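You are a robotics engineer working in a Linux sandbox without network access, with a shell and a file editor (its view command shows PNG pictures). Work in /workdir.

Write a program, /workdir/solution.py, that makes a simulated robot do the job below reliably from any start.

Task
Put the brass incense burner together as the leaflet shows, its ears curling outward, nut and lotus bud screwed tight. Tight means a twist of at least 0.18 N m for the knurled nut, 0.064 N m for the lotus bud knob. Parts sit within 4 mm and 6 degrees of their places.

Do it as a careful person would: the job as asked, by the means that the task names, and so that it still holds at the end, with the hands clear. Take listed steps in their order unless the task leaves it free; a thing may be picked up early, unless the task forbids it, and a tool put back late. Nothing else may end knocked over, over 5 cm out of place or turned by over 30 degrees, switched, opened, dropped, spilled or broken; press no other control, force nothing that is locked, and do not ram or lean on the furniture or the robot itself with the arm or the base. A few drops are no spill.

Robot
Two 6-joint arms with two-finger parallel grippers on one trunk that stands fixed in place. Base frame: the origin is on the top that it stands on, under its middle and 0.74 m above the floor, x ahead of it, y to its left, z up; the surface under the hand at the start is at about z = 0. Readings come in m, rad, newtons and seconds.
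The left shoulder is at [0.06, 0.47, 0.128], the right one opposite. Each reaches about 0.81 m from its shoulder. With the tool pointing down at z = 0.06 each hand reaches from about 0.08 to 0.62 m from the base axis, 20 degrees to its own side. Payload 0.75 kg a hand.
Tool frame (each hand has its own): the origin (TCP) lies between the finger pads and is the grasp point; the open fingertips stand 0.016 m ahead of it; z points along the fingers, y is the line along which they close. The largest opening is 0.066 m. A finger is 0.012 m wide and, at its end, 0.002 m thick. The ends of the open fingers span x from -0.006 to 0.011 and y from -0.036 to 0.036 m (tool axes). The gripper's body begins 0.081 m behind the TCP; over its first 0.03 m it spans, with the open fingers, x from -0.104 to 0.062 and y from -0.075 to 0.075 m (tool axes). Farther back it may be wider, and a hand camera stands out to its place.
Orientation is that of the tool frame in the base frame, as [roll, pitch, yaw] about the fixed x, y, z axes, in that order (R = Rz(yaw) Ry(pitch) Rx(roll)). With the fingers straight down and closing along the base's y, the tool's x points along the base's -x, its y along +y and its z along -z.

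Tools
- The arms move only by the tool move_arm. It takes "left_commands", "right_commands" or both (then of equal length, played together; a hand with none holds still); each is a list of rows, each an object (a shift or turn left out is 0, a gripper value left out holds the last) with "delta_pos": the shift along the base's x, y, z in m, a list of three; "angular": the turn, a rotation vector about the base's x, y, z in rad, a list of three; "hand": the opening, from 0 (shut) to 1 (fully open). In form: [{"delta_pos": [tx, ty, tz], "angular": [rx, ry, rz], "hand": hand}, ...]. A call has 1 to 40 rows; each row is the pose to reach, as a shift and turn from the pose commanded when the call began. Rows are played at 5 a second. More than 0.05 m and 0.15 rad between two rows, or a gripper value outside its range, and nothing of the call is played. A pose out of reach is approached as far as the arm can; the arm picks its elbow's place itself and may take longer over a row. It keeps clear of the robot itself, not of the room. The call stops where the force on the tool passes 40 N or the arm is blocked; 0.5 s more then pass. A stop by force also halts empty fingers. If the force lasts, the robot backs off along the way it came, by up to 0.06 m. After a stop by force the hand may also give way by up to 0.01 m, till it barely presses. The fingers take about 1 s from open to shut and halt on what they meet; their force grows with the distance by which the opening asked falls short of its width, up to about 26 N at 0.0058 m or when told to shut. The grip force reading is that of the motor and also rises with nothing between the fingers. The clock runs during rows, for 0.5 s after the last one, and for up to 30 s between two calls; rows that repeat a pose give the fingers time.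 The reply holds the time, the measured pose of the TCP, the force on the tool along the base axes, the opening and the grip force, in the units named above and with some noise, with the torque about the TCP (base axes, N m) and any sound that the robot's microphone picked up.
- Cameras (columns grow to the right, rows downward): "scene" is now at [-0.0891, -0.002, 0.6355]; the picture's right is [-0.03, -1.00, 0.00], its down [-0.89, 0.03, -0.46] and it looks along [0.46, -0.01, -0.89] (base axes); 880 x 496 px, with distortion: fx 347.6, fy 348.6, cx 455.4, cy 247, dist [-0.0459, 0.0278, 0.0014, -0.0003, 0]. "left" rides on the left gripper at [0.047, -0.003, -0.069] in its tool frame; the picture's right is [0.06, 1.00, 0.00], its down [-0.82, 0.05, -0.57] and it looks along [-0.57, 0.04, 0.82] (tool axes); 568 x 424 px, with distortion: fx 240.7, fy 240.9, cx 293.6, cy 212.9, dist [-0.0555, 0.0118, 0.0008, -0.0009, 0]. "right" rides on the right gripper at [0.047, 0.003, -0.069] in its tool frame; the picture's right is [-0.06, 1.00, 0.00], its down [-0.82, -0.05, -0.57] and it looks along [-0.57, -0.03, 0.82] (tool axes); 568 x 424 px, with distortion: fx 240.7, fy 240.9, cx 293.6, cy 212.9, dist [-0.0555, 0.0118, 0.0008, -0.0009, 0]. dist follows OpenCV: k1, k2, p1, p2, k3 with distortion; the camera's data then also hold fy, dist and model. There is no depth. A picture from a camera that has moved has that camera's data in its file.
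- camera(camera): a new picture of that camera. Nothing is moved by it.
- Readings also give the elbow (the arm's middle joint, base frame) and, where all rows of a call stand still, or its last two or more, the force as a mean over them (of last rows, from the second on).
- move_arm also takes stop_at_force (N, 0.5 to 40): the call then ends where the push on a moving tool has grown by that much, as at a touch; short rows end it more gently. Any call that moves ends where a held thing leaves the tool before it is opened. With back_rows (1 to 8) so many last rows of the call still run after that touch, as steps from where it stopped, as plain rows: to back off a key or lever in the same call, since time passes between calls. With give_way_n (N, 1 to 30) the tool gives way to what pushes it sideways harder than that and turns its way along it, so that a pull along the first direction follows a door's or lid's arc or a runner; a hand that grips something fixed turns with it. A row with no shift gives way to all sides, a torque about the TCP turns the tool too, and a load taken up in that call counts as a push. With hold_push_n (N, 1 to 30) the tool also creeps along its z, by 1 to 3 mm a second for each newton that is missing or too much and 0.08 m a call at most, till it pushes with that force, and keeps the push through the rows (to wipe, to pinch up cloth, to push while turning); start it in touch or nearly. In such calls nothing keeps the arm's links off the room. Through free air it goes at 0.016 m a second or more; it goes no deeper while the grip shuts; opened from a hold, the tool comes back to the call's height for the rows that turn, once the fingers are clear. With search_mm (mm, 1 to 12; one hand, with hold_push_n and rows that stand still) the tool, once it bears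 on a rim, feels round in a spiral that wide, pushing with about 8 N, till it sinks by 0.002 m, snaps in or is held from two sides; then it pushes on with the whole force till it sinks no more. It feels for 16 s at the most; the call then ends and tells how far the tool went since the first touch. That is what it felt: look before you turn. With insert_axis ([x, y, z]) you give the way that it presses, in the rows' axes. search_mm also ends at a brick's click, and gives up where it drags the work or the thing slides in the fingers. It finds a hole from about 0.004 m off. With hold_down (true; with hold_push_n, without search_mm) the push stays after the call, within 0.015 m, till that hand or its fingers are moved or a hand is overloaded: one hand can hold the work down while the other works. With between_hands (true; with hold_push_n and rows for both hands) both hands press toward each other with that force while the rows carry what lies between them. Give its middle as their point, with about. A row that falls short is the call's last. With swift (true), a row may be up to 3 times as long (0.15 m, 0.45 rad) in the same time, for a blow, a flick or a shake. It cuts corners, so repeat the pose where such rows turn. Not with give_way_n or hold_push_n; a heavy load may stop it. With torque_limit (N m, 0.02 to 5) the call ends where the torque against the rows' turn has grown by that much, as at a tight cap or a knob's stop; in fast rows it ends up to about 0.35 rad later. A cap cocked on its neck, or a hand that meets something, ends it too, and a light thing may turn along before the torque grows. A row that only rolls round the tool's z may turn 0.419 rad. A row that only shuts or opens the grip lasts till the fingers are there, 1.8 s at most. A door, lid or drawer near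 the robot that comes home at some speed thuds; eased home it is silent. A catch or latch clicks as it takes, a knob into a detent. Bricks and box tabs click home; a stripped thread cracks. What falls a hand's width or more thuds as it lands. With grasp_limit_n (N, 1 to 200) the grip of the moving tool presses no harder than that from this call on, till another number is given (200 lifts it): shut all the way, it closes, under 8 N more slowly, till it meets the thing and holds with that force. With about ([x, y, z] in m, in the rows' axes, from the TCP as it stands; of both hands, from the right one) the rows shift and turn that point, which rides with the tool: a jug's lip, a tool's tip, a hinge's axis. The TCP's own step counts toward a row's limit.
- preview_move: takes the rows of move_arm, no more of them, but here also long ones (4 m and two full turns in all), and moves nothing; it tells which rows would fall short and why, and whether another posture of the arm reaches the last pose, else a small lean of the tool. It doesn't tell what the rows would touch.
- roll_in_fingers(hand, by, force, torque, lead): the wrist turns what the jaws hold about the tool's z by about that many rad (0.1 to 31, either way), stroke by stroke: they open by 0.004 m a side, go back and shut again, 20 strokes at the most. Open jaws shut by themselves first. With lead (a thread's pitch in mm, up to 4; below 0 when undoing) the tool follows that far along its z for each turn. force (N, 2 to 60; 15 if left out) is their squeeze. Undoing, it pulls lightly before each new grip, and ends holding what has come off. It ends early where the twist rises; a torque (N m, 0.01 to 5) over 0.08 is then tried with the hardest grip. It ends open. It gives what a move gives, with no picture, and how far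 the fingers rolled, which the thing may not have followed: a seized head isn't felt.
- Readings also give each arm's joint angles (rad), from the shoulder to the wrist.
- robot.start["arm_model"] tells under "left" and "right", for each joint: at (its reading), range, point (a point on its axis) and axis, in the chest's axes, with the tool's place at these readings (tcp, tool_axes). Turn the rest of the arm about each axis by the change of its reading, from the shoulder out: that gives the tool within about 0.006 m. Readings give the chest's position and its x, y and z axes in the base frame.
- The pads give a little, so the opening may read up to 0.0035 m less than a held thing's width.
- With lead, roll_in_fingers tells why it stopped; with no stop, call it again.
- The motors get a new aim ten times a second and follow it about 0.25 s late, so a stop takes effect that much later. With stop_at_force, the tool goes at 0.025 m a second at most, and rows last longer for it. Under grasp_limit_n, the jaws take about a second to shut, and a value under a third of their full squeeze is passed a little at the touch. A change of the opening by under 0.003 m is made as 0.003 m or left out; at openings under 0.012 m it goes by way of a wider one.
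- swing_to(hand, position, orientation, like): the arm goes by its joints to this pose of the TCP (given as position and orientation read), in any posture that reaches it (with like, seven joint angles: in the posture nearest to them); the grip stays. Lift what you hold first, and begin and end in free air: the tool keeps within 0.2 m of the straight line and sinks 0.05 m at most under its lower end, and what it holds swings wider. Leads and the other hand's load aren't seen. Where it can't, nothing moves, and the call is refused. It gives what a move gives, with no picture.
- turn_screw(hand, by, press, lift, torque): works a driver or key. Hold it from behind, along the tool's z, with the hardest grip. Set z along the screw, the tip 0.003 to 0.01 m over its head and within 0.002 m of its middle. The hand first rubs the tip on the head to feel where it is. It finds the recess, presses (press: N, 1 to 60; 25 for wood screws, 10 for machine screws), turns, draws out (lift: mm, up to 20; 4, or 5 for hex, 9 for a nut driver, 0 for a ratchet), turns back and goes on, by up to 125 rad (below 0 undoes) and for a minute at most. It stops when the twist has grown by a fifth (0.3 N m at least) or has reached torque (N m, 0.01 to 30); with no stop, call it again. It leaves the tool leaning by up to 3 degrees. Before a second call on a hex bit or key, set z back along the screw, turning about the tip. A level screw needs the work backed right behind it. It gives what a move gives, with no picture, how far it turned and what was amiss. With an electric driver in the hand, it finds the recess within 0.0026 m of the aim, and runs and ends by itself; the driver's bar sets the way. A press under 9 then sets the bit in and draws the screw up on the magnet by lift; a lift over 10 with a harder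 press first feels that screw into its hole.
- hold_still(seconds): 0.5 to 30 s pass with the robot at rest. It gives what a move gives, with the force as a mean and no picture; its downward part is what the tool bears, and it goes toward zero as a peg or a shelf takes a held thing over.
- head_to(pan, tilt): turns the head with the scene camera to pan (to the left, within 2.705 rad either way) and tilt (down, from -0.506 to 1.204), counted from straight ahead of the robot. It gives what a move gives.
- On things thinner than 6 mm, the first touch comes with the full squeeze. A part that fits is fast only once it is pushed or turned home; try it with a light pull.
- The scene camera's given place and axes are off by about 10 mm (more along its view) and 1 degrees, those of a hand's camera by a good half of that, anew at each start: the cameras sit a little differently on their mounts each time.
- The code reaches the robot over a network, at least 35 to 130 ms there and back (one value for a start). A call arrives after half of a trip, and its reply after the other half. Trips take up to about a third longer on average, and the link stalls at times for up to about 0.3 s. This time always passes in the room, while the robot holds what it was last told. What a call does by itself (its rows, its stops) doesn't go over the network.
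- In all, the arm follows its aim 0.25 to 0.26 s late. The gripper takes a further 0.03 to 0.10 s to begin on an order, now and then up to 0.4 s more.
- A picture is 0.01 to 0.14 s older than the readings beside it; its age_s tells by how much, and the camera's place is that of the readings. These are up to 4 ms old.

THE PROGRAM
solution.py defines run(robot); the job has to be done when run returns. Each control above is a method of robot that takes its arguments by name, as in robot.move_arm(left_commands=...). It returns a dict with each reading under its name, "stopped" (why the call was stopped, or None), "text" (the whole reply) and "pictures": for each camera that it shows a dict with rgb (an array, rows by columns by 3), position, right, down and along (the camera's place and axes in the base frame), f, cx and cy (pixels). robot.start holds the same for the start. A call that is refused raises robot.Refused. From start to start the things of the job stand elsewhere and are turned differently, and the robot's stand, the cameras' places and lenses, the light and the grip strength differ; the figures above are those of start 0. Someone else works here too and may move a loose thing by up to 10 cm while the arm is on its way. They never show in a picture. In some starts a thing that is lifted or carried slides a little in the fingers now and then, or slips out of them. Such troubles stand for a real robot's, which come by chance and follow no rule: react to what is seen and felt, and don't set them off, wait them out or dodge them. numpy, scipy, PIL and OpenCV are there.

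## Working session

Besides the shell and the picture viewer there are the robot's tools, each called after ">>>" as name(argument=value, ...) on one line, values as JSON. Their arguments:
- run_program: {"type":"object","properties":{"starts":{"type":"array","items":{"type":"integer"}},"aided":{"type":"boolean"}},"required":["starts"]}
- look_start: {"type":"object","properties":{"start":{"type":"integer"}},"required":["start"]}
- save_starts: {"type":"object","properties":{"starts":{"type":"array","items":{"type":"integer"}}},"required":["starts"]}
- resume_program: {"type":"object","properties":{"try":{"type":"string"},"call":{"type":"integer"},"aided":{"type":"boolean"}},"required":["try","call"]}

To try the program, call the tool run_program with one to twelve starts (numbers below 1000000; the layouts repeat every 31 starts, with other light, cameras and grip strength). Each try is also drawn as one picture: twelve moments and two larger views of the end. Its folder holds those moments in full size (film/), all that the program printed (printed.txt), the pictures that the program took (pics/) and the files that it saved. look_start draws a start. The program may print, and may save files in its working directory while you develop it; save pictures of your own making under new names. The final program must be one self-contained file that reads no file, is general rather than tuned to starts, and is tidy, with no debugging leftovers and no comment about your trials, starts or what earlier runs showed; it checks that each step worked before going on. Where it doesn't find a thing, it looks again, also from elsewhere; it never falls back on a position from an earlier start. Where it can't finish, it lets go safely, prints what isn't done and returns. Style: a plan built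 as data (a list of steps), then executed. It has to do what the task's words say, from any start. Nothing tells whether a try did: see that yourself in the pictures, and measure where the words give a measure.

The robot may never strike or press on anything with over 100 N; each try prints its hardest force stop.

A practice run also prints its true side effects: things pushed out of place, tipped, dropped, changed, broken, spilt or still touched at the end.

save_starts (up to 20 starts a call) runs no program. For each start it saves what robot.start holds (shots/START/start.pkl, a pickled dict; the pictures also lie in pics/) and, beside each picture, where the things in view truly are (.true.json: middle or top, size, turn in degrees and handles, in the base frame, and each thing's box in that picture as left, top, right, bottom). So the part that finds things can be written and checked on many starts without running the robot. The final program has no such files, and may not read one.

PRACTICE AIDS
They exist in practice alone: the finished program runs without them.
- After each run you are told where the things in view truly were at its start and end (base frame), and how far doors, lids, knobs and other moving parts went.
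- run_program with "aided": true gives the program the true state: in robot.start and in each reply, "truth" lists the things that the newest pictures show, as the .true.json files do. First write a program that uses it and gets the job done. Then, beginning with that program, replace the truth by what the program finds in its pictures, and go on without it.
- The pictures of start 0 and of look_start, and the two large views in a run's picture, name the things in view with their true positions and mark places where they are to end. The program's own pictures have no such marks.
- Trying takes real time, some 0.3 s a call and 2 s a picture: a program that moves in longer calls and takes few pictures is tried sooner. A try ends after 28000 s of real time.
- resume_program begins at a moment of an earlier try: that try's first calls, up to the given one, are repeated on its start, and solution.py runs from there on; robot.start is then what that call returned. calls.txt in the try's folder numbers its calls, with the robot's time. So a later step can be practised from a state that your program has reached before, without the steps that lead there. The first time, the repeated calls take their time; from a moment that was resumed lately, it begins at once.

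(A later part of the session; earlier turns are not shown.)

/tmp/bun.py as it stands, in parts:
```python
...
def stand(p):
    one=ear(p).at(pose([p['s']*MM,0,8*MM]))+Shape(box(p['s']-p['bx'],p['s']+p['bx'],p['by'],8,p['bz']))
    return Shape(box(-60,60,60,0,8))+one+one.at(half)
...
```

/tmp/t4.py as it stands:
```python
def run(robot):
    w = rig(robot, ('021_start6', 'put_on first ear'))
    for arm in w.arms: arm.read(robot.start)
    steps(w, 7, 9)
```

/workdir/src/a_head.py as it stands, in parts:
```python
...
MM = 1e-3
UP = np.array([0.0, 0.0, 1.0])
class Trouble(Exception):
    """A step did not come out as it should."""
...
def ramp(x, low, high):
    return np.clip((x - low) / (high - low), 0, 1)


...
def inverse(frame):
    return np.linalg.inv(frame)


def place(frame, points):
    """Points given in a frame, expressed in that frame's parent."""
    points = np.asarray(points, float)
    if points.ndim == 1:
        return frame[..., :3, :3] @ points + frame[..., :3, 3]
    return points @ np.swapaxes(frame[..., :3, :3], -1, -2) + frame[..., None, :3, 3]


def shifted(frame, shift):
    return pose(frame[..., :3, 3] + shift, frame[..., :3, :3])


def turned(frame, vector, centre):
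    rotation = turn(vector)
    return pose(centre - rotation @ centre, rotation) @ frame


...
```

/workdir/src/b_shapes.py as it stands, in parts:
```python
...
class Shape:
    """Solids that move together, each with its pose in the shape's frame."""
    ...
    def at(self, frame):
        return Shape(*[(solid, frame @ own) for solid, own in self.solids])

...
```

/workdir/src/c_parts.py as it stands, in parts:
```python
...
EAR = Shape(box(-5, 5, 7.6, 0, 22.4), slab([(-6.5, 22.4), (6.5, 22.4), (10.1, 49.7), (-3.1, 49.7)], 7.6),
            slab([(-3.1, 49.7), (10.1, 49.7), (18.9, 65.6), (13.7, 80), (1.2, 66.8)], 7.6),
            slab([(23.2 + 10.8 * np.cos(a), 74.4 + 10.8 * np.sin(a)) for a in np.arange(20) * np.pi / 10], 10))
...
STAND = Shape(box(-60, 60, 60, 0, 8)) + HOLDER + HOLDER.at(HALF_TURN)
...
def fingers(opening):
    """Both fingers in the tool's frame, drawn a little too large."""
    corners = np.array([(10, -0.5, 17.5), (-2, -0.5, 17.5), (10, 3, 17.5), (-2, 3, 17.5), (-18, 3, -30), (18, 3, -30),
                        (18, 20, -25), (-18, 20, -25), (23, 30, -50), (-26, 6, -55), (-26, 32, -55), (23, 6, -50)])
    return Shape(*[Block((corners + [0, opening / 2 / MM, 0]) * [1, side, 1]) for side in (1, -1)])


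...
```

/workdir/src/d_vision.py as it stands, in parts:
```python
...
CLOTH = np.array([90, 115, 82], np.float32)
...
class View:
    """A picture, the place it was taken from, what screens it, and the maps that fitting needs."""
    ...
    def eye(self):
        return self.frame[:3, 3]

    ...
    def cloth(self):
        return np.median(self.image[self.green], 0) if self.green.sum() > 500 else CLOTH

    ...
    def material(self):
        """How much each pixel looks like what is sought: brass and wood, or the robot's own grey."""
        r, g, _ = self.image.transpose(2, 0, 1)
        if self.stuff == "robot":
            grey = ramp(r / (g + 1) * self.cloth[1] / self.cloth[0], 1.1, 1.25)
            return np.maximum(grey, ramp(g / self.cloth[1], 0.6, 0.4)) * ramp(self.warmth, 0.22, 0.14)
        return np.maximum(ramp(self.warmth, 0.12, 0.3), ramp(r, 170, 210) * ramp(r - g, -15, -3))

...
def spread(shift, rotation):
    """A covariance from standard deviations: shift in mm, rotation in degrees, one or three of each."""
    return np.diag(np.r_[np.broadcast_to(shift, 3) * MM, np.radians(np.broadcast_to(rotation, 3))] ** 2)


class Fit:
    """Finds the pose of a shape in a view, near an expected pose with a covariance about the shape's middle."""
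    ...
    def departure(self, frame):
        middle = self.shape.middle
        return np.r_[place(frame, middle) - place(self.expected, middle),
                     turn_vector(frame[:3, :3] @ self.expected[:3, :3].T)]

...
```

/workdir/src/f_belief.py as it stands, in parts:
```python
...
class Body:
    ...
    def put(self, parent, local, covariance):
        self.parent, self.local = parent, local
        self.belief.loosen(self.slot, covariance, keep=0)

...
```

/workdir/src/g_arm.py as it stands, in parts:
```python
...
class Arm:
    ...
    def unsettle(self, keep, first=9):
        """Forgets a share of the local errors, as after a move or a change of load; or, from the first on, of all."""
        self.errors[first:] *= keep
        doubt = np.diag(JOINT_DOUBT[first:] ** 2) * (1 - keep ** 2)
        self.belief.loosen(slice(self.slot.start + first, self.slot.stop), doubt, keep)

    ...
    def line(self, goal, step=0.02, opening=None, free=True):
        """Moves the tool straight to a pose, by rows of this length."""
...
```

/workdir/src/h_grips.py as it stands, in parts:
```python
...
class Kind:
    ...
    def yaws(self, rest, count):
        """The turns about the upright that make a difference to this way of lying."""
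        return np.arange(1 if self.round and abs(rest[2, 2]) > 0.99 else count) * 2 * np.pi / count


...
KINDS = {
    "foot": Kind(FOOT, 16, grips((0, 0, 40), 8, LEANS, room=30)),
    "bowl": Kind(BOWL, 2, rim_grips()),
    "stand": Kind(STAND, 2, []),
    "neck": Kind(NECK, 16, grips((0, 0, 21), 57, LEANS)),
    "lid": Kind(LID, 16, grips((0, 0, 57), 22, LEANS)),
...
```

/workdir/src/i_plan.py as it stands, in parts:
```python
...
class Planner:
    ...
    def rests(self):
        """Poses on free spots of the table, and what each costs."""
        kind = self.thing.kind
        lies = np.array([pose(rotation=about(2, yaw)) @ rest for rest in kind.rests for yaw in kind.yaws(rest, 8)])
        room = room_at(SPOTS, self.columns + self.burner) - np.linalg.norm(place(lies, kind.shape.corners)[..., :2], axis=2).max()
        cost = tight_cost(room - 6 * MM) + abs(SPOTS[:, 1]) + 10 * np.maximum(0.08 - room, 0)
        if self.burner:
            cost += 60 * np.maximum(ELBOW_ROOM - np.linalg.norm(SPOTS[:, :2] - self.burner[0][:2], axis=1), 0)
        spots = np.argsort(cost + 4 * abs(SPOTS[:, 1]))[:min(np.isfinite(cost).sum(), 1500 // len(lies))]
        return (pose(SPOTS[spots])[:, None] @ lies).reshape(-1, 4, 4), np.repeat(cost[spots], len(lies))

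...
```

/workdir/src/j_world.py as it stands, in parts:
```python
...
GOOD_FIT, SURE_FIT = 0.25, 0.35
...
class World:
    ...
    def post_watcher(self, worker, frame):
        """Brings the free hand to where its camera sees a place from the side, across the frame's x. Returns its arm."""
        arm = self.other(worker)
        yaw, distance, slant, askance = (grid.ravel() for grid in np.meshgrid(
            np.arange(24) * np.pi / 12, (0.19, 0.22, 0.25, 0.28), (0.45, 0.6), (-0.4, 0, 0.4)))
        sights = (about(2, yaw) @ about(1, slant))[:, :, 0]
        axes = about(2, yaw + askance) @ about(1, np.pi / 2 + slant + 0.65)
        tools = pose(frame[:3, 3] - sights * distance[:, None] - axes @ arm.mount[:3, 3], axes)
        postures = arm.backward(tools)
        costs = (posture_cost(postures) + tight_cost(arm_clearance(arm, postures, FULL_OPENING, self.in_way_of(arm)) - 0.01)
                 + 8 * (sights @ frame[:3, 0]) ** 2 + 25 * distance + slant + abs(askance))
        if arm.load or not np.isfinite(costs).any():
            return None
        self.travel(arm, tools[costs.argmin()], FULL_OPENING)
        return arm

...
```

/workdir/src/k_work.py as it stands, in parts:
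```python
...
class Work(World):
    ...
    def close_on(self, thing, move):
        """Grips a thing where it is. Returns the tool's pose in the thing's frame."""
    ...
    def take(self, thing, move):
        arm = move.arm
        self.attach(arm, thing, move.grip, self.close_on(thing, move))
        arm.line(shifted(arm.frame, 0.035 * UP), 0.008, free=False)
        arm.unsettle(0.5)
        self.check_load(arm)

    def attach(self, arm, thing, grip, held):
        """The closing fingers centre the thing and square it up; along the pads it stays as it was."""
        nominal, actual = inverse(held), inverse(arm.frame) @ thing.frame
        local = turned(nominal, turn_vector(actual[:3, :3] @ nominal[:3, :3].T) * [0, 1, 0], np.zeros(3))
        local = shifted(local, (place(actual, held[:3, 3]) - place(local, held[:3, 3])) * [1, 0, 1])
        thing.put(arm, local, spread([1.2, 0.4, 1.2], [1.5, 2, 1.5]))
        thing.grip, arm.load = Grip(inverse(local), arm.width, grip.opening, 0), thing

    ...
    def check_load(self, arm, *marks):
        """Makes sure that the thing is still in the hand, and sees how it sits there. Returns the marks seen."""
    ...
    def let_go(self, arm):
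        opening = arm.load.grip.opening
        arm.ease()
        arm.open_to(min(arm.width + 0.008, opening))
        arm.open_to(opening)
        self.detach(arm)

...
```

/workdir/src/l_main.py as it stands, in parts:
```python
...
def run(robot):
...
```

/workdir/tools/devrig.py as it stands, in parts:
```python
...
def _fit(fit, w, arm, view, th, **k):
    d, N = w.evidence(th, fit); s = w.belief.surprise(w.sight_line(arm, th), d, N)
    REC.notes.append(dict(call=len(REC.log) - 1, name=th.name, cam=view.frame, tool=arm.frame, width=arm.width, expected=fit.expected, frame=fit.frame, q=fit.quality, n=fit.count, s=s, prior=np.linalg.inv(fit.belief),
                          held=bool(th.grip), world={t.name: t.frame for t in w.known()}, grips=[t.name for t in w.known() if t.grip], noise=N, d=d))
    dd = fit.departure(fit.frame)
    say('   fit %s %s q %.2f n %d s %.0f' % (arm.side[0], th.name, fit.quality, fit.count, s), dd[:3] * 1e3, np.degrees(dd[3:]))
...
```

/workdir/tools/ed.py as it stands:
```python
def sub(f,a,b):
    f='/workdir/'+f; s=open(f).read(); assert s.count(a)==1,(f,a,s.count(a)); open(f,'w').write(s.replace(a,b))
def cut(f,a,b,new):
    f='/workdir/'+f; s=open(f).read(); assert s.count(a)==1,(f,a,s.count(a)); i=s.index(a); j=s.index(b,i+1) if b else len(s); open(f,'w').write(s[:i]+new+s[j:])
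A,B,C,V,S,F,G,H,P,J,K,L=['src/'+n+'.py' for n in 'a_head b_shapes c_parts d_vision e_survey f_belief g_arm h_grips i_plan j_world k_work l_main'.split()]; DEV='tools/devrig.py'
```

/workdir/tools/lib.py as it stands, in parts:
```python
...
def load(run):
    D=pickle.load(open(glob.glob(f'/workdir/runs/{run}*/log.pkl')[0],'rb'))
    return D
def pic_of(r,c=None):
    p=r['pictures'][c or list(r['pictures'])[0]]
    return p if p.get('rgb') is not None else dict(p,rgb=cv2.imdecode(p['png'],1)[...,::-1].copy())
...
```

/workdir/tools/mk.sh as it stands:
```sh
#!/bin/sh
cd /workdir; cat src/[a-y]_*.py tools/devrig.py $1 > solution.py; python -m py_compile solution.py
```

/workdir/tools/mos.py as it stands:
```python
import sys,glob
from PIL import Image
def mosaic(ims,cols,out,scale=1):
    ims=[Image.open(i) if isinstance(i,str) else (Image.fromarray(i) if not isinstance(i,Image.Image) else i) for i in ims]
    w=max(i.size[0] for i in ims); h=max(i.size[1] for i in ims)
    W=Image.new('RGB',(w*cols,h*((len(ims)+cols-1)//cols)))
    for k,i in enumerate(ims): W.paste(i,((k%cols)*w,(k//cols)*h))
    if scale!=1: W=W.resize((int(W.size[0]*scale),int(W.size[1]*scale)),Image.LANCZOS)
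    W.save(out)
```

```bash
cd /workdir; grep -v "^ *$" runs/022_start6/printed.txt | cut -c1-170 | head -130
```

```text
[0 337s] == mark put_on first ear
[1 337s] TAKE first ear left pitch 30 cost 4.9 final
[4 348s]    fit l stand q 0.63 n 144 s 2 [ 5.  -1.1 -1.3] [-0.4  0.3  2.1]
[4 348s]    fit l first ear q 0.64 n 205 s 2 [ 0.6 -1.   0.5] [-1.2  0.2  0.4]
[4 348s]        stand err [ 4.  -1.9  0.1] tilt 0 | first ear err [ 3.4 -2.   0.5] tilt 1
[6 350s]    fit l first ear q 0.58 n 210 s 2 [ 1.5 -2.   1.5] [0.6 0.4 0.1]
[6 350s]        first ear err [ 3.9 -2.6  0.6] tilt 1
[8 351s]    fit l first ear q 0.47 n 152 s 6 [-0.4  0.6  0.3] [-1.7 -0.6  1.5]
[8 351s]        first ear err [ 3.9 -2.3  0.5] tilt 1
[12 354s]    fit l first ear q 0.45 n 90 s 2 [0.1 0.8 0.3] [-0.1 -0.5 -0.2]
[12 354s]        first ear err [ 4.  -2.   0.5] tilt 1
[13 356s]   gripped width 7.2 off [-0.1 -0.3  1.2]
[15 358s]    fit l first ear q 0.38 n 215 s 1 [ 0.7 -0.9 -0.2] [1.2 1.2 0.5]
[15 358s]        first ear err [ 4.9 -3.4 -0.3] tilt 1
[15 358s] == mark in first ear
[15 358s] FIT IN first ear
[18 373s]    fit l first ear q 0.55 n 265 s 33 [-0.9 -2.1 -2.8] [ 4.2 -0.9 -0.1]
[18 373s]    fit l bowl q 0.73 n 282 s 1 [-0.3 -1.5 -0.2] [-0.3 -0.  -0.9]
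[18 373s]        first ear err [1.  1.1 2. ] tilt 6 | bowl err [ 0.2 -1.5  0.1] tilt 0
[23 390s] WATCHER [-23.7 218.1  99. ]
[24 390s]    fit l first ear q 0.46 n 197 s 5 [0.7 1.4 0. ] [ 2.  -0.8  0.3]
[24 390s]    fit l bowl q 0.69 n 202 s 1 [-1.   0.7  0.4] [-0.   0.4 -0.2]
[24 390s]        first ear err [-0.3  0.   1.7] tilt 1 | bowl err [ 0.1 -1.1  0.1] tilt 0
[25 390s]    fit r bowl q 0.43 n 274 s 6 [-3.5  2.3 -1. ] [ 0.5 -1.1  0.6]
[25 390s]    fit r first ear q 0.32 n 74 s 8 [ 0.6 -2.1 -0.6] [-1.  -0.9  3.7]
[25 390s]        bowl err [-0.3 -0.8  0.1] tilt 0 | first ear err [-1.1 -0.9  0.9] tilt 1
[28 394s]    fit l first ear q 0.45 n 194 s 2 [0.4 1.2 0.3] [ 0.8 -0.  -0.3]
[28 394s]    fit l bowl q 0.68 n 211 s 0 [ 0.   0.1 -0.1] [-0.   0.2 -0.2]
[28 394s]        first ear err [-0.5 -0.2  1.6] tilt 0 | bowl err [-0.3 -0.8  0.1] tilt 0
[29 394s]    fit r bowl q 0.42 n 287 s 4 [-2.2  1.7 -1.4] [-0.  -0.9  0.4]
[29 394s]    fit r first ear q 0.34 n 67 s 8 [ 0.5 -0.6 -0.3] [-1.3 -2.4  3.3]
[29 394s]        bowl err [-0.2 -0.7  0.1] tilt 0 | first ear err [-0.5 -0.5  1.4] tilt 0
[35 402s]   lower from 25.6 to -6.0: at 2.0 side [-0.1  0.3] F [  4.7 -10.3  11.7]
[36 402s]    fit l first ear q 0.42 n 167 s 9 [0.9 2.2 0.4] [ 2.9 -0.6  0. ]
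[36 402s]    fit l bowl q 0.71 n 286 s 1 [0.1 0.1 0.5] [ 0.1 -0.5  0.1]
[36 402s]        first ear err [-0.3  0.2  1.1] tilt 1 | bowl err [-0.2 -0.8  0.1] tilt 0
[37 402s]    fit r bowl q 0.44 n 272 s 4 [-2.2  1.6 -1.1] [ 0.1 -0.7  0.2]
[37 402s]    fit r first ear q 0.21 n 59 s 3 [-0.3 -0.7 -0.4] [-0.5 -0.7  0.2]
[37 402s]        bowl err [-0.3 -0.7  0.1] tilt 0 | first ear err [-0.4  0.2  1.1] tilt 1
[42 409s]    fit r bowl q 0.44 n 272 s 4 [-1.9  1.4 -1. ] [-0.1 -0.7  0.3]
[42 409s]    fit r first ear q 0.28 n 78 s 10 [ 1.4 -0.5  1.9] [0.2 1.7 1.8]
[42 409s]        bowl err [-0.1 -0.6  0.1] tilt 0 | first ear err [-1.2 -0.7  0.1] tilt 2
[44 421s] == mark put_on second ear
[45 421s] TAKE second ear left pitch -0 cost 9.3 final
[47 426s]    fit l stand q 0.56 n 167 s 1 [ 0.5 -0.4 -2.1] [-0.   0.  -0.3]
[47 426s]    fit l second ear q 0.66 n 170 s 0 [-0.5  0.4  0.8] [-0.3 -0.4  0.4]
[47 426s]        stand err [ 4.9 -2.6  0.1] tilt 0 | second ear err [ 5.3 -2.3  0.7] tilt 1
[49 428s]    fit l second ear q 0.67 n 199 s 1 [ 0.2 -0.   0.6] [-0.5 -0.  -0.4]
[49 428s]        second ear err [ 5.3 -2.3  0.7] tilt 1
[51 429s]    fit l second ear q 0.68 n 222 s 1 [-0.3 -0.  -0.2] [ 0.8  0.7 -0. ]
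[51 429s]        second ear err [ 5.3 -2.4  0.7] tilt 1
[53 430s]    fit l second ear q 0.67 n 272 s 1 [-0.5  0.3  0.6] [-0.6 -0.2 -0.2]
[53 430s]        second ear err [ 5.2 -2.3  0.7] tilt 1
[54 432s]   gripped width 7.2 off [-0.3  0.4 -2.4]
[54 434s] JUMP stand [0.324, 0.373, 0.014] [0.324, 0.372, 0.053] tilt 1
[56 434s]    fit l second ear q 0.41 n 264 s 1 [-0.  -0.6  0. ] [ 0.6  0.7 -0.1]
[56 434s]        second ear err [ 5.1 -1.8  0.7] tilt 0
[56 434s] == mark in second ear
[56 434s] FIT IN second ear
[56 441s] JUMP stand [0.324, 0.372, 0.053] [0.172, -0.052, 0.137] tilt 1
[58 441s]    fit l second ear q 0.40 n 265 s 0 [ 0.  -0.2  0.2] [ 0.2 -0.1 -0.1]
[58 441s]    fit l bowl q 0.21 n 332 s 55 [-0.   1.  -1.8] [-1.3 -0.3  4.8]
[58 441s]        second ear err [-0.1  0.6  1.1] tilt 1 | bowl err [-0.1 -0.6  0.1] tilt 0
[58 441s] LOSE foot fit_in
[58 441s] TROUBLE the foot is not where it was ['<lambda>', 'fit_in', 'lose']
[58 441s] BACK OUT
[59 444s] JUMP stand [0.172, -0.053, 0.14] [0.172, -0.052, 0.189] tilt 1
[64 453s] JUMP stand [0.172, -0.052, 0.186] [0.261, 0.396, 0.211] tilt 2
[66 453s] found True foot err [ 1.5  1.  -0. ] tilt 0
[66 453s] == mark in second ear
[66 453s] FIT IN second ear
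[66 459s] JUMP stand [0.261, 0.396, 0.211] [0.174, -0.054, 0.136] tilt 1
[68 459s]    fit l second ear q 0.41 n 268 s 0 [-0.1 -0.4  0.3] [ 0.4 -0.2 -0.1]
[68 459s]    fit l bowl q 0.23 n 322 s 8 [ 0.5  1.6 -5.4] [-2.  -0.2  5.1]
[68 459s]        second ear err [1.4 1.3 0.7] tilt 0 | bowl err [1.6 0.7 0.1] tilt 0
[68 459s] LOSE foot fit_in
[68 459s] TROUBLE the foot is not where it was ['<lambda>', 'fit_in', 'lose']
[68 459s] BACK OUT
[69 463s] JUMP stand [0.174, -0.054, 0.136] [0.173, -0.054, 0.206] tilt 1
[74 472s] JUMP stand [0.173, -0.055, 0.209] [0.265, 0.397, 0.207] tilt 2
[76 472s] found True foot err [ 1.5  1.1 -0. ] tilt 0
[76 472s] == mark in second ear
[76 472s] FIT IN second ear
[76 478s] JUMP stand [0.265, 0.397, 0.207] [0.173, -0.057, 0.142] tilt 1
[78 478s]    fit l second ear q 0.39 n 271 s 0 [-0.1 -0.4  0.2] [-0.1 -0.  -0. ]
[78 478s]    fit l bowl q 0.20 n 336 s 1 [ 0.   3.7 -3.4] [0.3 0.5 6.2]
[78 478s]        second ear err [2.7 2.5 1. ] tilt 1 | bowl err [1.6 0.7 0.1] tilt 0
[78 478s] LOSE foot fit_in
[78 478s] TROUBLE the foot is not where it was ['<lambda>', 'fit_in', 'lose']
[78 478s] BACK OUT
[79 482s] JUMP stand [0.173, -0.057, 0.143] [0.173, -0.057, 0.191] tilt 0
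[84 490s] JUMP stand [0.173, -0.057, 0.19] [0.265, 0.396, 0.204] tilt 1
[86 490s] found True foot err [ 1.6  1.  -0. ] tilt 0
[86 490s] == mark in second ear
[86 490s] FIT IN second ear
[86 496s] JUMP stand [0.265, 0.396, 0.204] [0.172, -0.057, 0.143] tilt 2
[88 496s]    fit l second ear q 0.40 n 270 s 0 [-0.2 -0.5  0.4] [ 0.2 -0.1 -0.1]
[88 496s]    fit l bowl q 0.18 n 356 s 0 [ 2.3  5.4 -7.5] [ 1.   0.4 -2.5]
[88 496s]        second ear err [2.8 4.7 0. ] tilt 2 | bowl err [1.7 0.7 0.1] tilt 0
[88 496s] LOSE foot fit_in
[88 496s] TROUBLE the foot is not where it was ['<lambda>', 'fit_in', 'lose']
[88 496s] BACK OUT
[89 500s] JUMP stand [0.172, -0.057, 0.143] [0.172, -0.057, 0.212] tilt 2
[94 510s] JUMP stand [0.173, -0.058, 0.211] [0.269, 0.396, 0.204] tilt 3
[96 510s] found True foot err [ 1.7  0.9 -0. ] tilt 0
[96 510s] == mark in second ear
[96 510s] FIT IN second ear
[96 516s] JUMP stand [0.269, 0.396, 0.204] [0.173, -0.059, 0.142] tilt 3
[98 516s]    fit l second ear q 0.40 n 266 s 1 [0.1 0.1 0.3] [ 0.9 -0.4 -0.2]
[98 516s]    fit l bowl q 0.21 n 332 s 1 [ 1.   6.9 -4.7] [ 0.6 -0.8  2.8]
[98 516s]        second ear err [4.4 4.8 0.2] tilt 2 | bowl err [1.8 0.6 0.1] tilt 0
[98 516s] LOSE foot fit_in
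[98 516s] TROUBLE the foot is not where it was ['<lambda>', 'fit_in', 'lose']
[98 516s] BACK OUT
[99 520s] JUMP stand [0.173, -0.059, 0.142] [0.173, -0.058, 0.192] tilt 3
[104 528s] JUMP stand [0.173, -0.058, 0.189] [0.267, 0.394, 0.201] tilt 3
[106 528s] found True foot err [1.5 1.  0. ] tilt 0
[106 528s] == mark in second ear
[106 528s] FIT IN second ear
[106 534s] JUMP stand [0.267, 0.394, 0.201] [0.172, -0.057, 0.141] tilt 3
[108 534s]    fit l second ear q 0.41 n 279 s 5 [-0.3 -0.8  0.1] [-0.8  0.4  0.2]
[108 534s]    fit l bowl q 0.19 n 343 s 2 [ 3.3  7.9 -8.7] [ 0.7 -1.2  4.6]
[108 534s]        second ear err [4.9 5.9 0.6] tilt 2 | bowl err [1.7 0.7 0.1] tilt 0
[108 534s] LOSE foot fit_in
[108 534s] TROUBLE the foot is not where it was ['<lambda>', 'fit_in', 'lose']
[108 534s] TROUBLE the foot is not where it was ['_run_module_as_main', '_run_code', '<module>', 'run', 'steps', 'perform']
[108 534s] GIVEN UP
[108 534s] BACK OUT
[109 538s] JUMP stand [0.172, -0.058, 0.142] [0.172, -0.058, 0.212] tilt 3
[114 542s] FINISH FAILED )).end)
```

View /workdir/runs/022_start6/film.png

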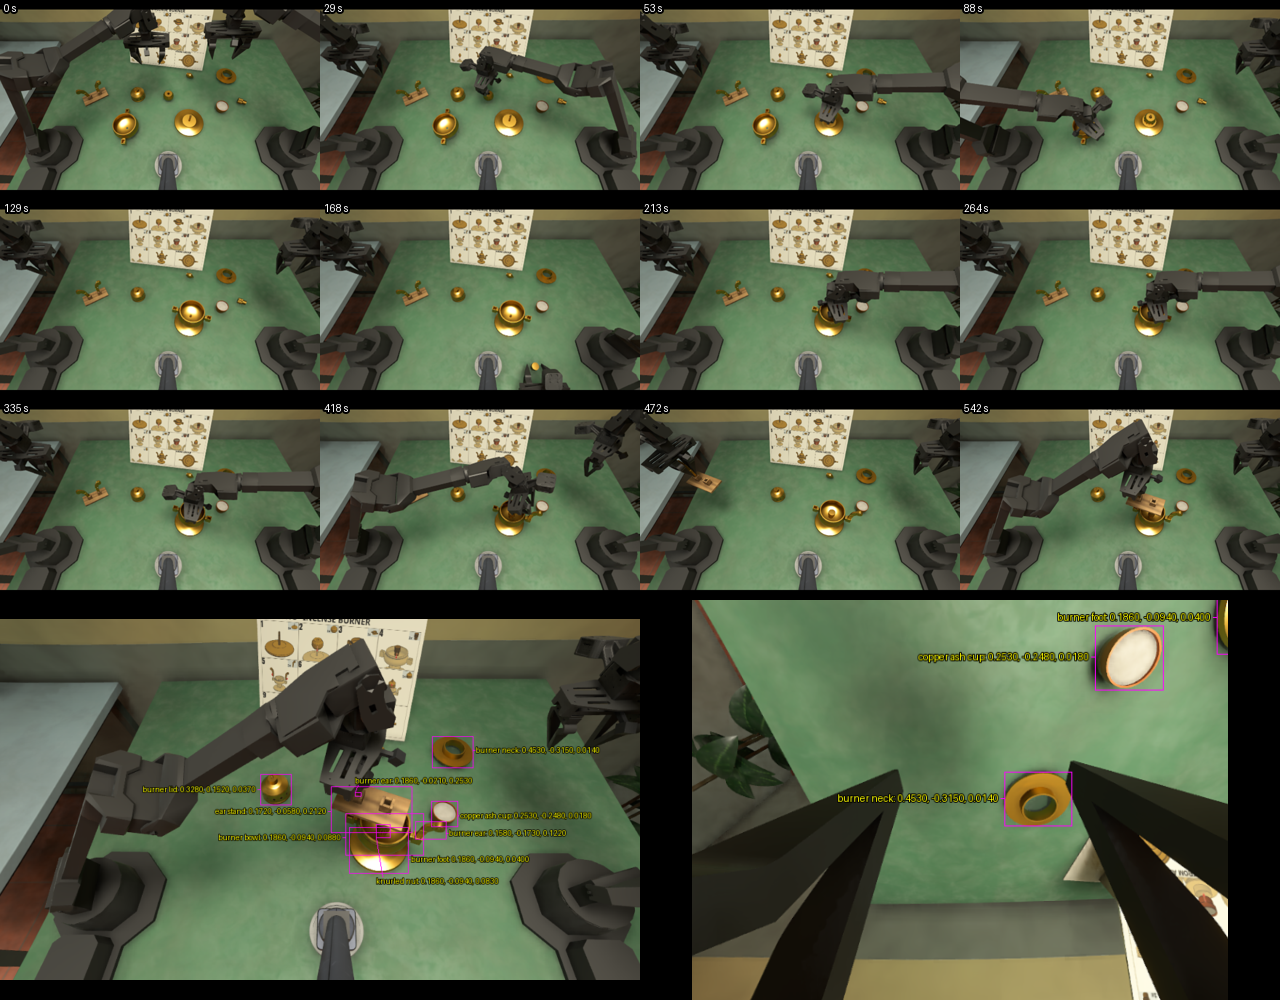

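```bash
cd /workdir; cat tools/ovl.py; OMP_NUM_THREADS=1 python tools/ovl.py 022 420 25:bowl "25:first ear" "29:first ear" "37:first ear" "42:first ear" "28:first ear"
```

```text
# ovl.py run call:name[:e] ... -> /tmp/o.png ; overlay of the fit (or expected) on the picture
import sys; sys.path.insert(0,'/workdir/tools')
from lib import *
D=load(sys.argv[1]); ims=[]
size=int(sys.argv[2])
for a in sys.argv[3:]:
    c,name,*e=a.split(':'); c=int(c)
    N=[n for n in D['notes'] if n['call']==c and name in n['name']][0]
    v=View(pic_of(D['log'][c][2]),N['cam'],screen=fingers(N['width']).at(N['tool']))
    shape=KINDS[N['name'].split()[-1]].shape
    oth=[KINDS[k.split()[-1]].shape.at(f) for k,f in N['world'].items() if k!=N['name']]
    f=Fit(v,shape,N['expected'],N['prior'],sum(oth[1:],oth[0])); f.frame=N['expected'] if e else N['frame']
    ims.append(draw(v,dots(f),zoom=size,pad=25,text=a+' q%.2f'%N['q']))
H=max(i.shape[0] for i in ims); W=max(i.shape[1] for i in ims)
ims=[np.pad(i,((0,H-i.shape[0]),(0,W-i.shape[1]),(0,0))) for i in ims]
per=max(1,1500//W)
while len(ims)%per and len(ims)>per: ims.append(0*ims[0])
im=np.vstack([np.hstack(ims[i:i+per]) for i in range(0,len(ims),per)])
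cv2.imwrite('/tmp/o.png',im[...,::-1])
```

View /tmp/o.png

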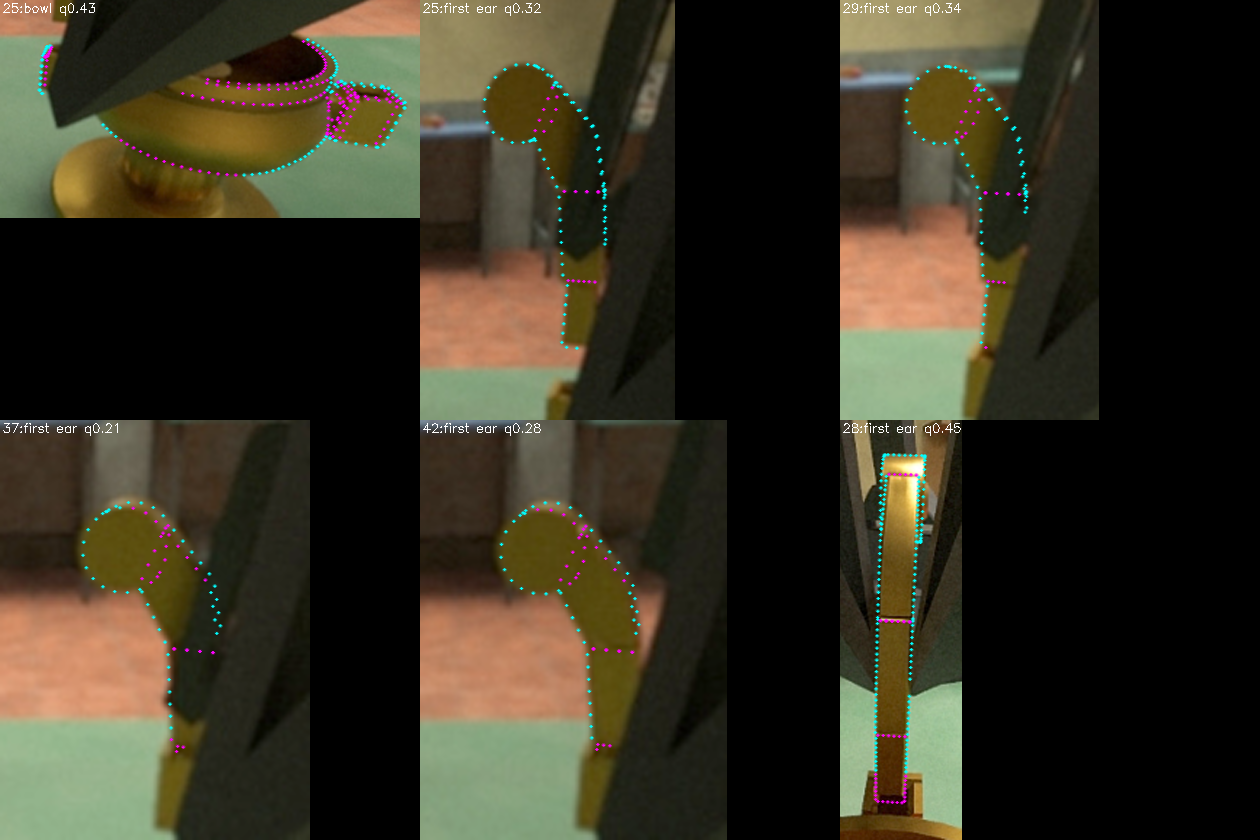

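```bash
cd /workdir/tools; python - <<'E'
from ed import *
sub(J,"np.pi / 2 + slant + 0.65)","np.pi / 2 + slant + 0.22)")
sub(K,'''        arm = move.arm
        self.attach(arm, thing, move.grip, self.close_on(thing, move))
        arm.line(shifted(arm.frame, 0.035 * UP), 0.008, free=False)
        arm.unsettle(0.5)
        self.check_load(arm)
''','''        arm, holder = move.arm, thing.parent
        self.attach(arm, thing, move.grip, self.close_on(thing, move))
        if holder is self.things["stand"]:
            self.draw_out(arm, thing, holder)
        else:
            arm.line(shifted(arm.frame, 0.035 * UP), 0.008, free=False)
        arm.unsettle(0.5)
        self.check_load(arm)

    def draw_out(self, arm, ear, stand):
        """Leans an ear inward while lifting it: leaning outward it wedges in the light stand and takes that along."""
        start, tenon, axis = arm.frame, place(ear.frame, 10 * MM * UP), ear.frame[:3, 1]
        for lean in (0.05, 0.09, 0.13, 0.16):
            tool = turned(start, -lean * axis, tenon)
            arm.line(tool, 0.008, free=False)
            arm.line(shifted(tool, 0.033 * UP), 0.004, free=False)
            view = arm.view()
            stays, rides = (Fit(view, stand.shape, frame, spread(4, 3), ear.solid).run(4).quality
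                            for frame in (stand.frame, arm.frame @ inverse(tool) @ stand.frame))
            if rides < max(stays, GOOD_FIT):
                return
        arm.line(start, 0.008, free=False)
        self.let_go(arm)
        ear.put(stand, inverse(stand.frame) @ ear.frame, ear.freedom)
        raise Trouble(f"the {ear.name} sticks in its stand")
''')
E
cat > /tmp/x.py <<'E'
import sys; sys.path.insert(0,'/workdir/tools')
from lib import *
D=load('022')
for c,c0 in ((15,12),(56,53)):
    N=[n for n in D['notes'] if n['call']==c][0]; N0=[n for n in D['notes'] if n['call']==c0][0]
    v=View(pic_of(D['log'][c][2]),N['cam'],screen=fingers(N['width']).at(N['tool']))
    st=N['world']['stand']
    print([Fit(v,STAND,f,spread(4,3),EAR.at(N['expected'])).run(4).quality for f in (st,N['tool']@inverse(N0['tool'])@st)])
E
export OMP_NUM_THREADS=1; python /tmp/x.py; (python plansim.py '[0,3,7,8]' > /tmp/a.txt 2>&1 & python plansim.py '[10,11,20,30]' > /tmp/b.txt 2>&1; wait); sort -n /tmp/a.txt /tmp/b.txt | grep -o "ear:[^ ]*" | xargs
```

```text
[np.float64(0.6254780197652233), np.float64(0.1499673170068882)]
[np.float64(0.21875918794542656), np.float64(0.49337402636891575)]
ear:l+15(3),W84/250 ear:l+0(7),W96/220 ear:l+30(4),W84/220 ear:l+0(9),W126/220 ear:l+30(5),W83/220 ear:l+0(9),W128/220 ear:l+0(2),W112/220 ear:l+0(7),W98/220 ear:l+30(4),W64/220 ear:l+0(9),W139/220 ear:r-30(4),W125/190 ear:l-15(9),W101/220 ear:l+0(2),W68/250 ear:l+0(9),W127/220 ear:r+0(2),W130/220 ear:r+0(9),W95/220
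```

```bash
cd /workdir/tools; python - <<'E'
from ed import *
sub(P,"for rest in kind.rests for yaw in kind.yaws(rest, 8)])","for rest in kind.rests or [np.eye(4)] for yaw in kind.yaws(rest, 8)])")
E
cd ..; sed -i 's/v=View(pic_of(D\[.log.\]\[c\]\[2\]),N\[.cam.\],screen=fingers(N\[.width.\]).at(N\[.tool.\]))/v=View(pic_of(D["log"][c][2]),N["cam"],screen=sum((fingers(w).at(t) for w,t in N.get("hands",[])),fingers(N["width"]).at(N["tool"])))/' tools/ovl.py; sed -i "s/held=bool(th.grip), world=/hands=[(a.width, a.frame) for a in w.arms], held=bool(th.grip), world=/" tools/devrig.py; sh tools/mk.sh /tmp/t4.py
```

```text
(no output)
```

>>> resume_program(try="021_start6", call=214, aided=true)

```text
start 6: the program ran to its end; ended at 500 s after 104 calls; force stops 0; side effects: none; picture: runs/023_start6/film.png
truly, at the start (base frame, m): burner foot middle [0.184, -0.092, 0.04], turned -97.0 degrees; burner stem middle [0.319, -0.001, 0.018], turned -53.0 degrees; burner bowl middle [0.156, 0.183, 0.028], turned 1.0 degrees; burner ear middle [0.345, 0.338, 0.05], turned -57.0 degrees; burner ear middle [0.304, 0.405, 0.05], turned 123.0 degrees; burner neck middle [0.453, -0.315, 0.014], turned -162.0 degrees; copper ash cup middle [0.253, -0.248, 0.018], turned 34.0 degrees; burner lid middle [0.328, 0.152, 0.037], turned -44.0 degrees; knurled nut middle [0.288, -0.354, 0.013], turned -115.0 degrees; lotus bud knob middle [0.45, -0.118, 0.013], turned 58.0 degrees; leaflet middle [0.623, 0.002, 0.133], turned -99.0 degrees; ear stand middle [0.324, 0.372, 0.014], turned -57.0 degrees
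truly, at the end (base frame, m): burner foot middle [0.186, -0.094, 0.04], turned -99.0 degrees; burner bowl middle [0.186, -0.094, 0.088], turned -109.0 degrees; burner ear middle [0.215, -0.015, 0.122], turned 71.0 degrees; burner ear middle [0.157, -0.173, 0.122], turned -109.0 degrees; burner neck middle [0.453, -0.315, 0.014], turned -162.0 degrees; copper ash cup middle [0.253, -0.248, 0.018], turned 34.0 degrees; burner lid middle [0.328, 0.152, 0.037], turned -44.0 degrees; knurled nut middle [0.186, -0.094, 0.083], turned 94.0 degrees; lotus bud knob middle [0.45, -0.118, 0.013], turned 58.0 degrees; ear stand middle [0.329, 0.369, 0.014], turned -58.0 degrees
                                                                                                                                                                                                                                                                                                                                                                                                                                                                                            
[95 486s] BACK OUT
```

```bash
cd /workdir; grep -v "^ *$" runs/023_start6/printed.txt | grep -E "fit r|WATCH|lower|JUMP|bowl err.*\| .* ear" | cut -c1-130;  OMP_NUM_THREADS=1 python tools/ovl.py 023 330 $(grep -E "fit r .* ear" runs/023_start6/printed.txt | sed -E 's/\[([0-9]+) .*fit r (first|second).*/\1:\2/' | xargs)
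```

```text
[22 383s] WATCHER [ 27.3 190.7  88.2]
[24 383s]    fit r bowl q 0.38 n 485 s 4 [-1.8  3.3  1.1] [-0.1 -0.7  0.2]
[24 383s]    fit r first ear q 0.25 n 115 s 14 [-0.2 -3.8  1.4] [ 1.1  2.2 -2.2]
[24 383s]        bowl err [-0.1 -0.   0.1] tilt 0 | first ear err [ 1.3  2.3 -0.7] tilt 3
[28 387s]    fit r bowl q 0.37 n 489 s 1 [-1.3  1.3 -0.9] [-0.1 -0.4 -0.1]
[28 387s]    fit r first ear q 0.27 n 111 s 12 [-1.4 -2.6 -2.9] [ 0.4 -1.4 -2.8]
[28 387s]        bowl err [-0.8  0.7  0.1] tilt 0 | first ear err [-1.8 -0.   0.5] tilt 1
[34 395s]   lower from 25.6 to -6.0: at 16.8 side [ 0.  -1.5] F [ 2.7 -5.3 11.2]
[39 398s]    fit r bowl q 0.37 n 490 s 1 [-0.3  0.4 -0.3] [-0.4 -0.1  0.2]
[39 398s]    fit r first ear q 0.28 n 110 s 12 [ 0.2 -2.6 -1.5] [ 1.8 -2.  -3.1]
[39 398s]        bowl err [-1.1  0.8  0.1] tilt 0 | first ear err [-2.1  0.6  0.2] tilt 2
[45 407s]   lower from 25.6 to -6.0: at 1.2 side [-1.  -0.7] F [-0.2  2.   7.9]
[47 407s]    fit r bowl q 0.36 n 427 s 1 [-0.5  0.6 -0.3] [-0.4 -0.1  0.1]
[47 407s]    fit r first ear q 0.20 n 100 s 6 [-0.3 -1.1  1. ] [-0.  -0.8 -0.3]
[47 407s]        bowl err [-1.1  0.6  0.1] tilt 0 | first ear err [-1.8  0.8  0.6] tilt 2
[52 415s]    fit r bowl q 0.38 n 479 s 0 [-0.4  0.6 -0.3] [-0.2 -0.  -0.1]
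[52 415s]    fit r first ear q 0.35 n 118 s 4 [ 1.4 -1.7  1. ] [1.2 0.3 0.6]
[52 415s]        bowl err [-1.1  0.5  0.1] tilt 0 | first ear err [-2.4 -0.1 -0.2] tilt 2
[73 457s] WATCHER [ -26.7 -190.2   88.7]
[75 457s]    fit r bowl q 0.41 n 533 s 3 [-3.4 -1.4  0.1] [0.1 0.  0.1]
[75 457s]    fit r second ear q 0.31 n 54 s 6 [ 1.1 -0.2 -0.7] [ 0.1  1.9 -3. ]
[75 457s]        bowl err [-1.6  0.6  0.1] tilt 0 | second ear err [-0.8  0.5  1.6] tilt 3
[80 461s]    fit r bowl q 0.42 n 530 s 1 [-1.1  0.  -0.5] [ 0.3 -0.3 -0. ]
[80 461s]    fit r second ear q 0.45 n 52 s 12 [ 1.5 -0.   0.6] [-2.  -2.6 -3.9]
[80 461s]        bowl err [-1.8  0.6  0.1] tilt 0 | second ear err [-0.1  0.4  0.8] tilt 2
[86 470s]   lower from 25.6 to -6.0: at 1.9 side [ 0.6 -0.1] F [ 4.  -9.5 14.8]
[88 470s]    fit r bowl q 0.40 n 522 s 1 [-1.2  0.3 -0.5] [ 0.3 -0.3 -0.2]
[88 470s]    fit r second ear q 0.33 n 25 s 28 [ 0.8 -0.6 -3.3] [ 1.2 -2.  -1. ]
[88 470s]        bowl err [-1.8  0.5  0.1] tilt 0 | second ear err [-1.1  0.6  1.1] tilt 2
[93 476s]    fit r bowl q 0.40 n 523 s 1 [-1.1  0.2 -0.6] [ 0.2 -0.3 -0.3]
[93 476s]    fit r second ear q 0.36 n 104 s 5 [ 1.7 -0.   1.3] [-1.   0.1  1.7]
[93 476s]        bowl err [-1.8  0.5  0.1] tilt 0 | second ear err [-1.8  1.2 -0.2] tilt 2
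```

View /tmp/o.png

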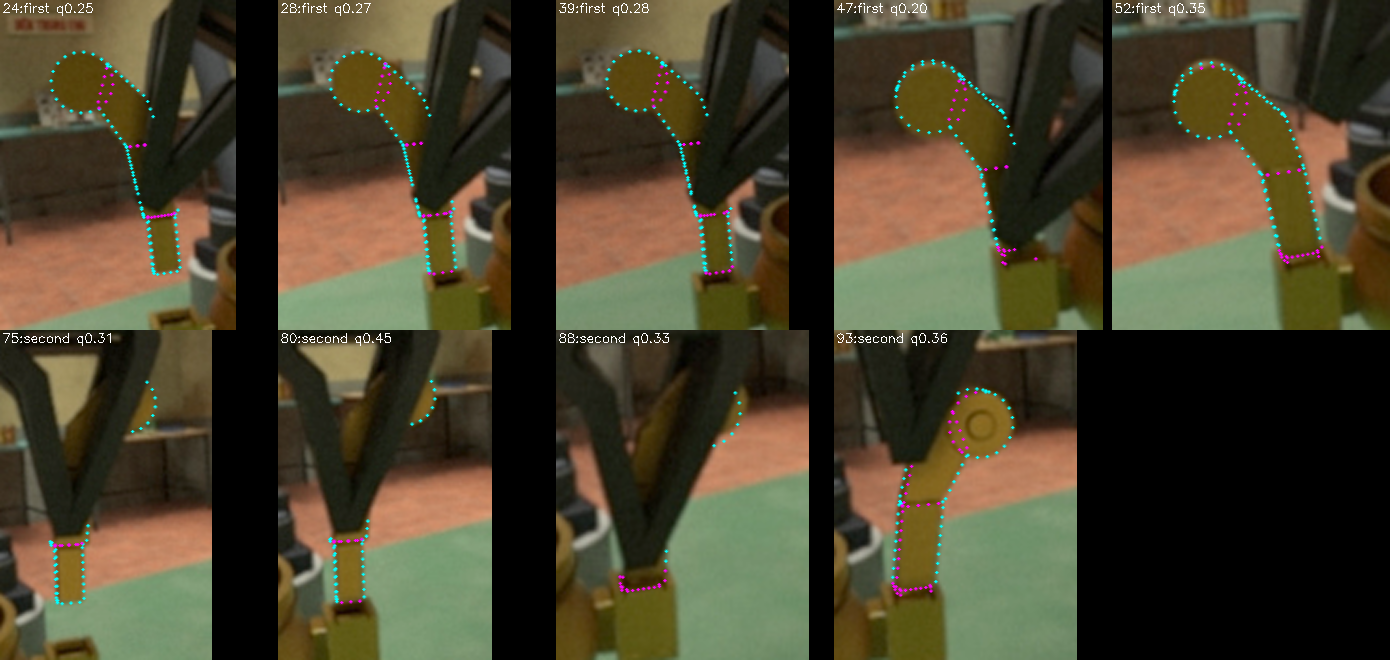

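```bash
cd /workdir; cat > /tmp/x.py <<'E'
import sys; sys.path.insert(0,'/workdir/tools')
from lib import *
D=load('023'); ims=[]
def yellow(v):
    r,g,b=(v.image * (CLOTH / CLOTH[1] * v.cloth[1] / v.cloth)).transpose(2,0,1)
    return (g-b)/(r+g+b+30)
for N in D['notes']:
    if N['call'] in (24,28,47,52,75,80,88,93):
        out=[]
        for mode in (0,1):
            v=View(pic_of(D['log'][N['call']][2]),N['cam'],screen=sum((fingers(w).at(t) for w,t in N['hands']),Shape()))
            if mode: v.material=v.material*np.maximum(ramp(yellow(v),.09,.15),ramp(v.image[...,1],170,200))
            oth=[KINDS[k.split()[-1]].shape.at(f) for k,f in N['world'].items() if k!=N['name']]
            sh=KINDS[N['name'].split()[-1]].shape
            f=Fit(v,sh,N['expected'],N['prior'],sum(oth[1:],oth[0])).run()
            neg=Fit(v,sh,shifted(N['expected'],N['expected'][:3,0]*.03),spread(2,2),sum(oth[1:],oth[0])).run(4)
            out.append('q %.2f neg %.2f %s'%(f.quality,neg.quality,f.departure(f.frame)[:3]*1e3))
        print(N['call'],N['name'],*out,sep=' | ')
        if N['call'] in (28,80) and 'ear' in N['name']: ims+= [v.rgb[::-1,::-1],np.repeat((255*v.material[::-1,::-1,None]).astype(np.uint8),3,2)]
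cv2.imwrite('/tmp/o.png',np.vstack([np.hstack(ims[:2]),np.hstack(ims[2:])])[...,::-1])
E
OMP_NUM_THREADS=1 python /tmp/x.py
```

```text
24 | bowl | q 0.37 neg 0.05 [-1.74  3.25  1.04] | q 0.39 neg 0.05 [-1.68  3.22  1.1 ]
24 | first ear | q 0.25 neg 0.04 [-0.28 -3.8   1.36] | q 0.37 neg 0.03 [-0.64 -3.62  1.41]
28 | bowl | q 0.37 neg 0.07 [-1.26  1.3  -0.84] | q 0.39 neg 0.09 [-1.24  1.29 -0.82]
28 | first ear | q 0.27 neg 0.03 [-1.22 -2.67 -2.93] | q 0.38 neg 0.03 [-1.38 -2.65 -2.96]
47 | bowl | q 0.35 neg 0.05 [-0.39  0.5  -0.33] | q 0.38 neg 0.07 [-0.39  0.5  -0.32]
47 | first ear | q 0.21 neg 0.03 [-0.48 -1.01  1.01] | q 0.31 neg 0.02 [-0.16 -1.07  0.97]
52 | bowl | q 0.39 neg 0.06 [-0.45  0.6  -0.32] | q 0.41 neg 0.07 [-0.45  0.6  -0.31]
52 | first ear | q 0.35 neg 0.03 [ 1.49 -1.72  1.08] | q 0.48 neg 0.03 [ 2.68 -2.22  1.64]
75 | bowl | q 0.42 neg 0.06 [-3.31 -1.42  0.08] | q 0.44 neg 0.06 [-3.29 -1.42  0.04]
75 | second ear | q 0.30 neg 0.04 [ 0.93 -0.1  -0.69] | q 0.45 neg 0.04 [ 0.95 -0.02 -0.77]
80 | bowl | q 0.42 neg 0.06 [-1.09 -0.01 -0.51] | q 0.45 neg 0.05 [-1.08 -0.01 -0.55]
80 | second ear | q 0.46 neg 0.09 [ 1.4  -0.    0.55] | q 0.51 neg 0.05 [1.37 0.1  0.54]
88 | bowl | q 0.41 neg 0.07 [-1.25  0.31 -0.49] | q 0.43 neg 0.06 [-1.28  0.33 -0.56]
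88 | second ear | q 0.31 neg 0.05 [ 0.73 -0.67 -3.31] | q 0.28 neg 0.04 [ 1.31 -0.84  0.25]
93 | bowl | q 0.41 neg 0.06 [-1.13  0.23 -0.55] | q 0.43 neg 0.06 [-1.13  0.25 -0.6 ]
93 | second ear | q 0.36 neg 0.04 [1.56 0.01 1.26] | q 0.44 neg 0.03 [ 1.77 -0.19  1.36]
```

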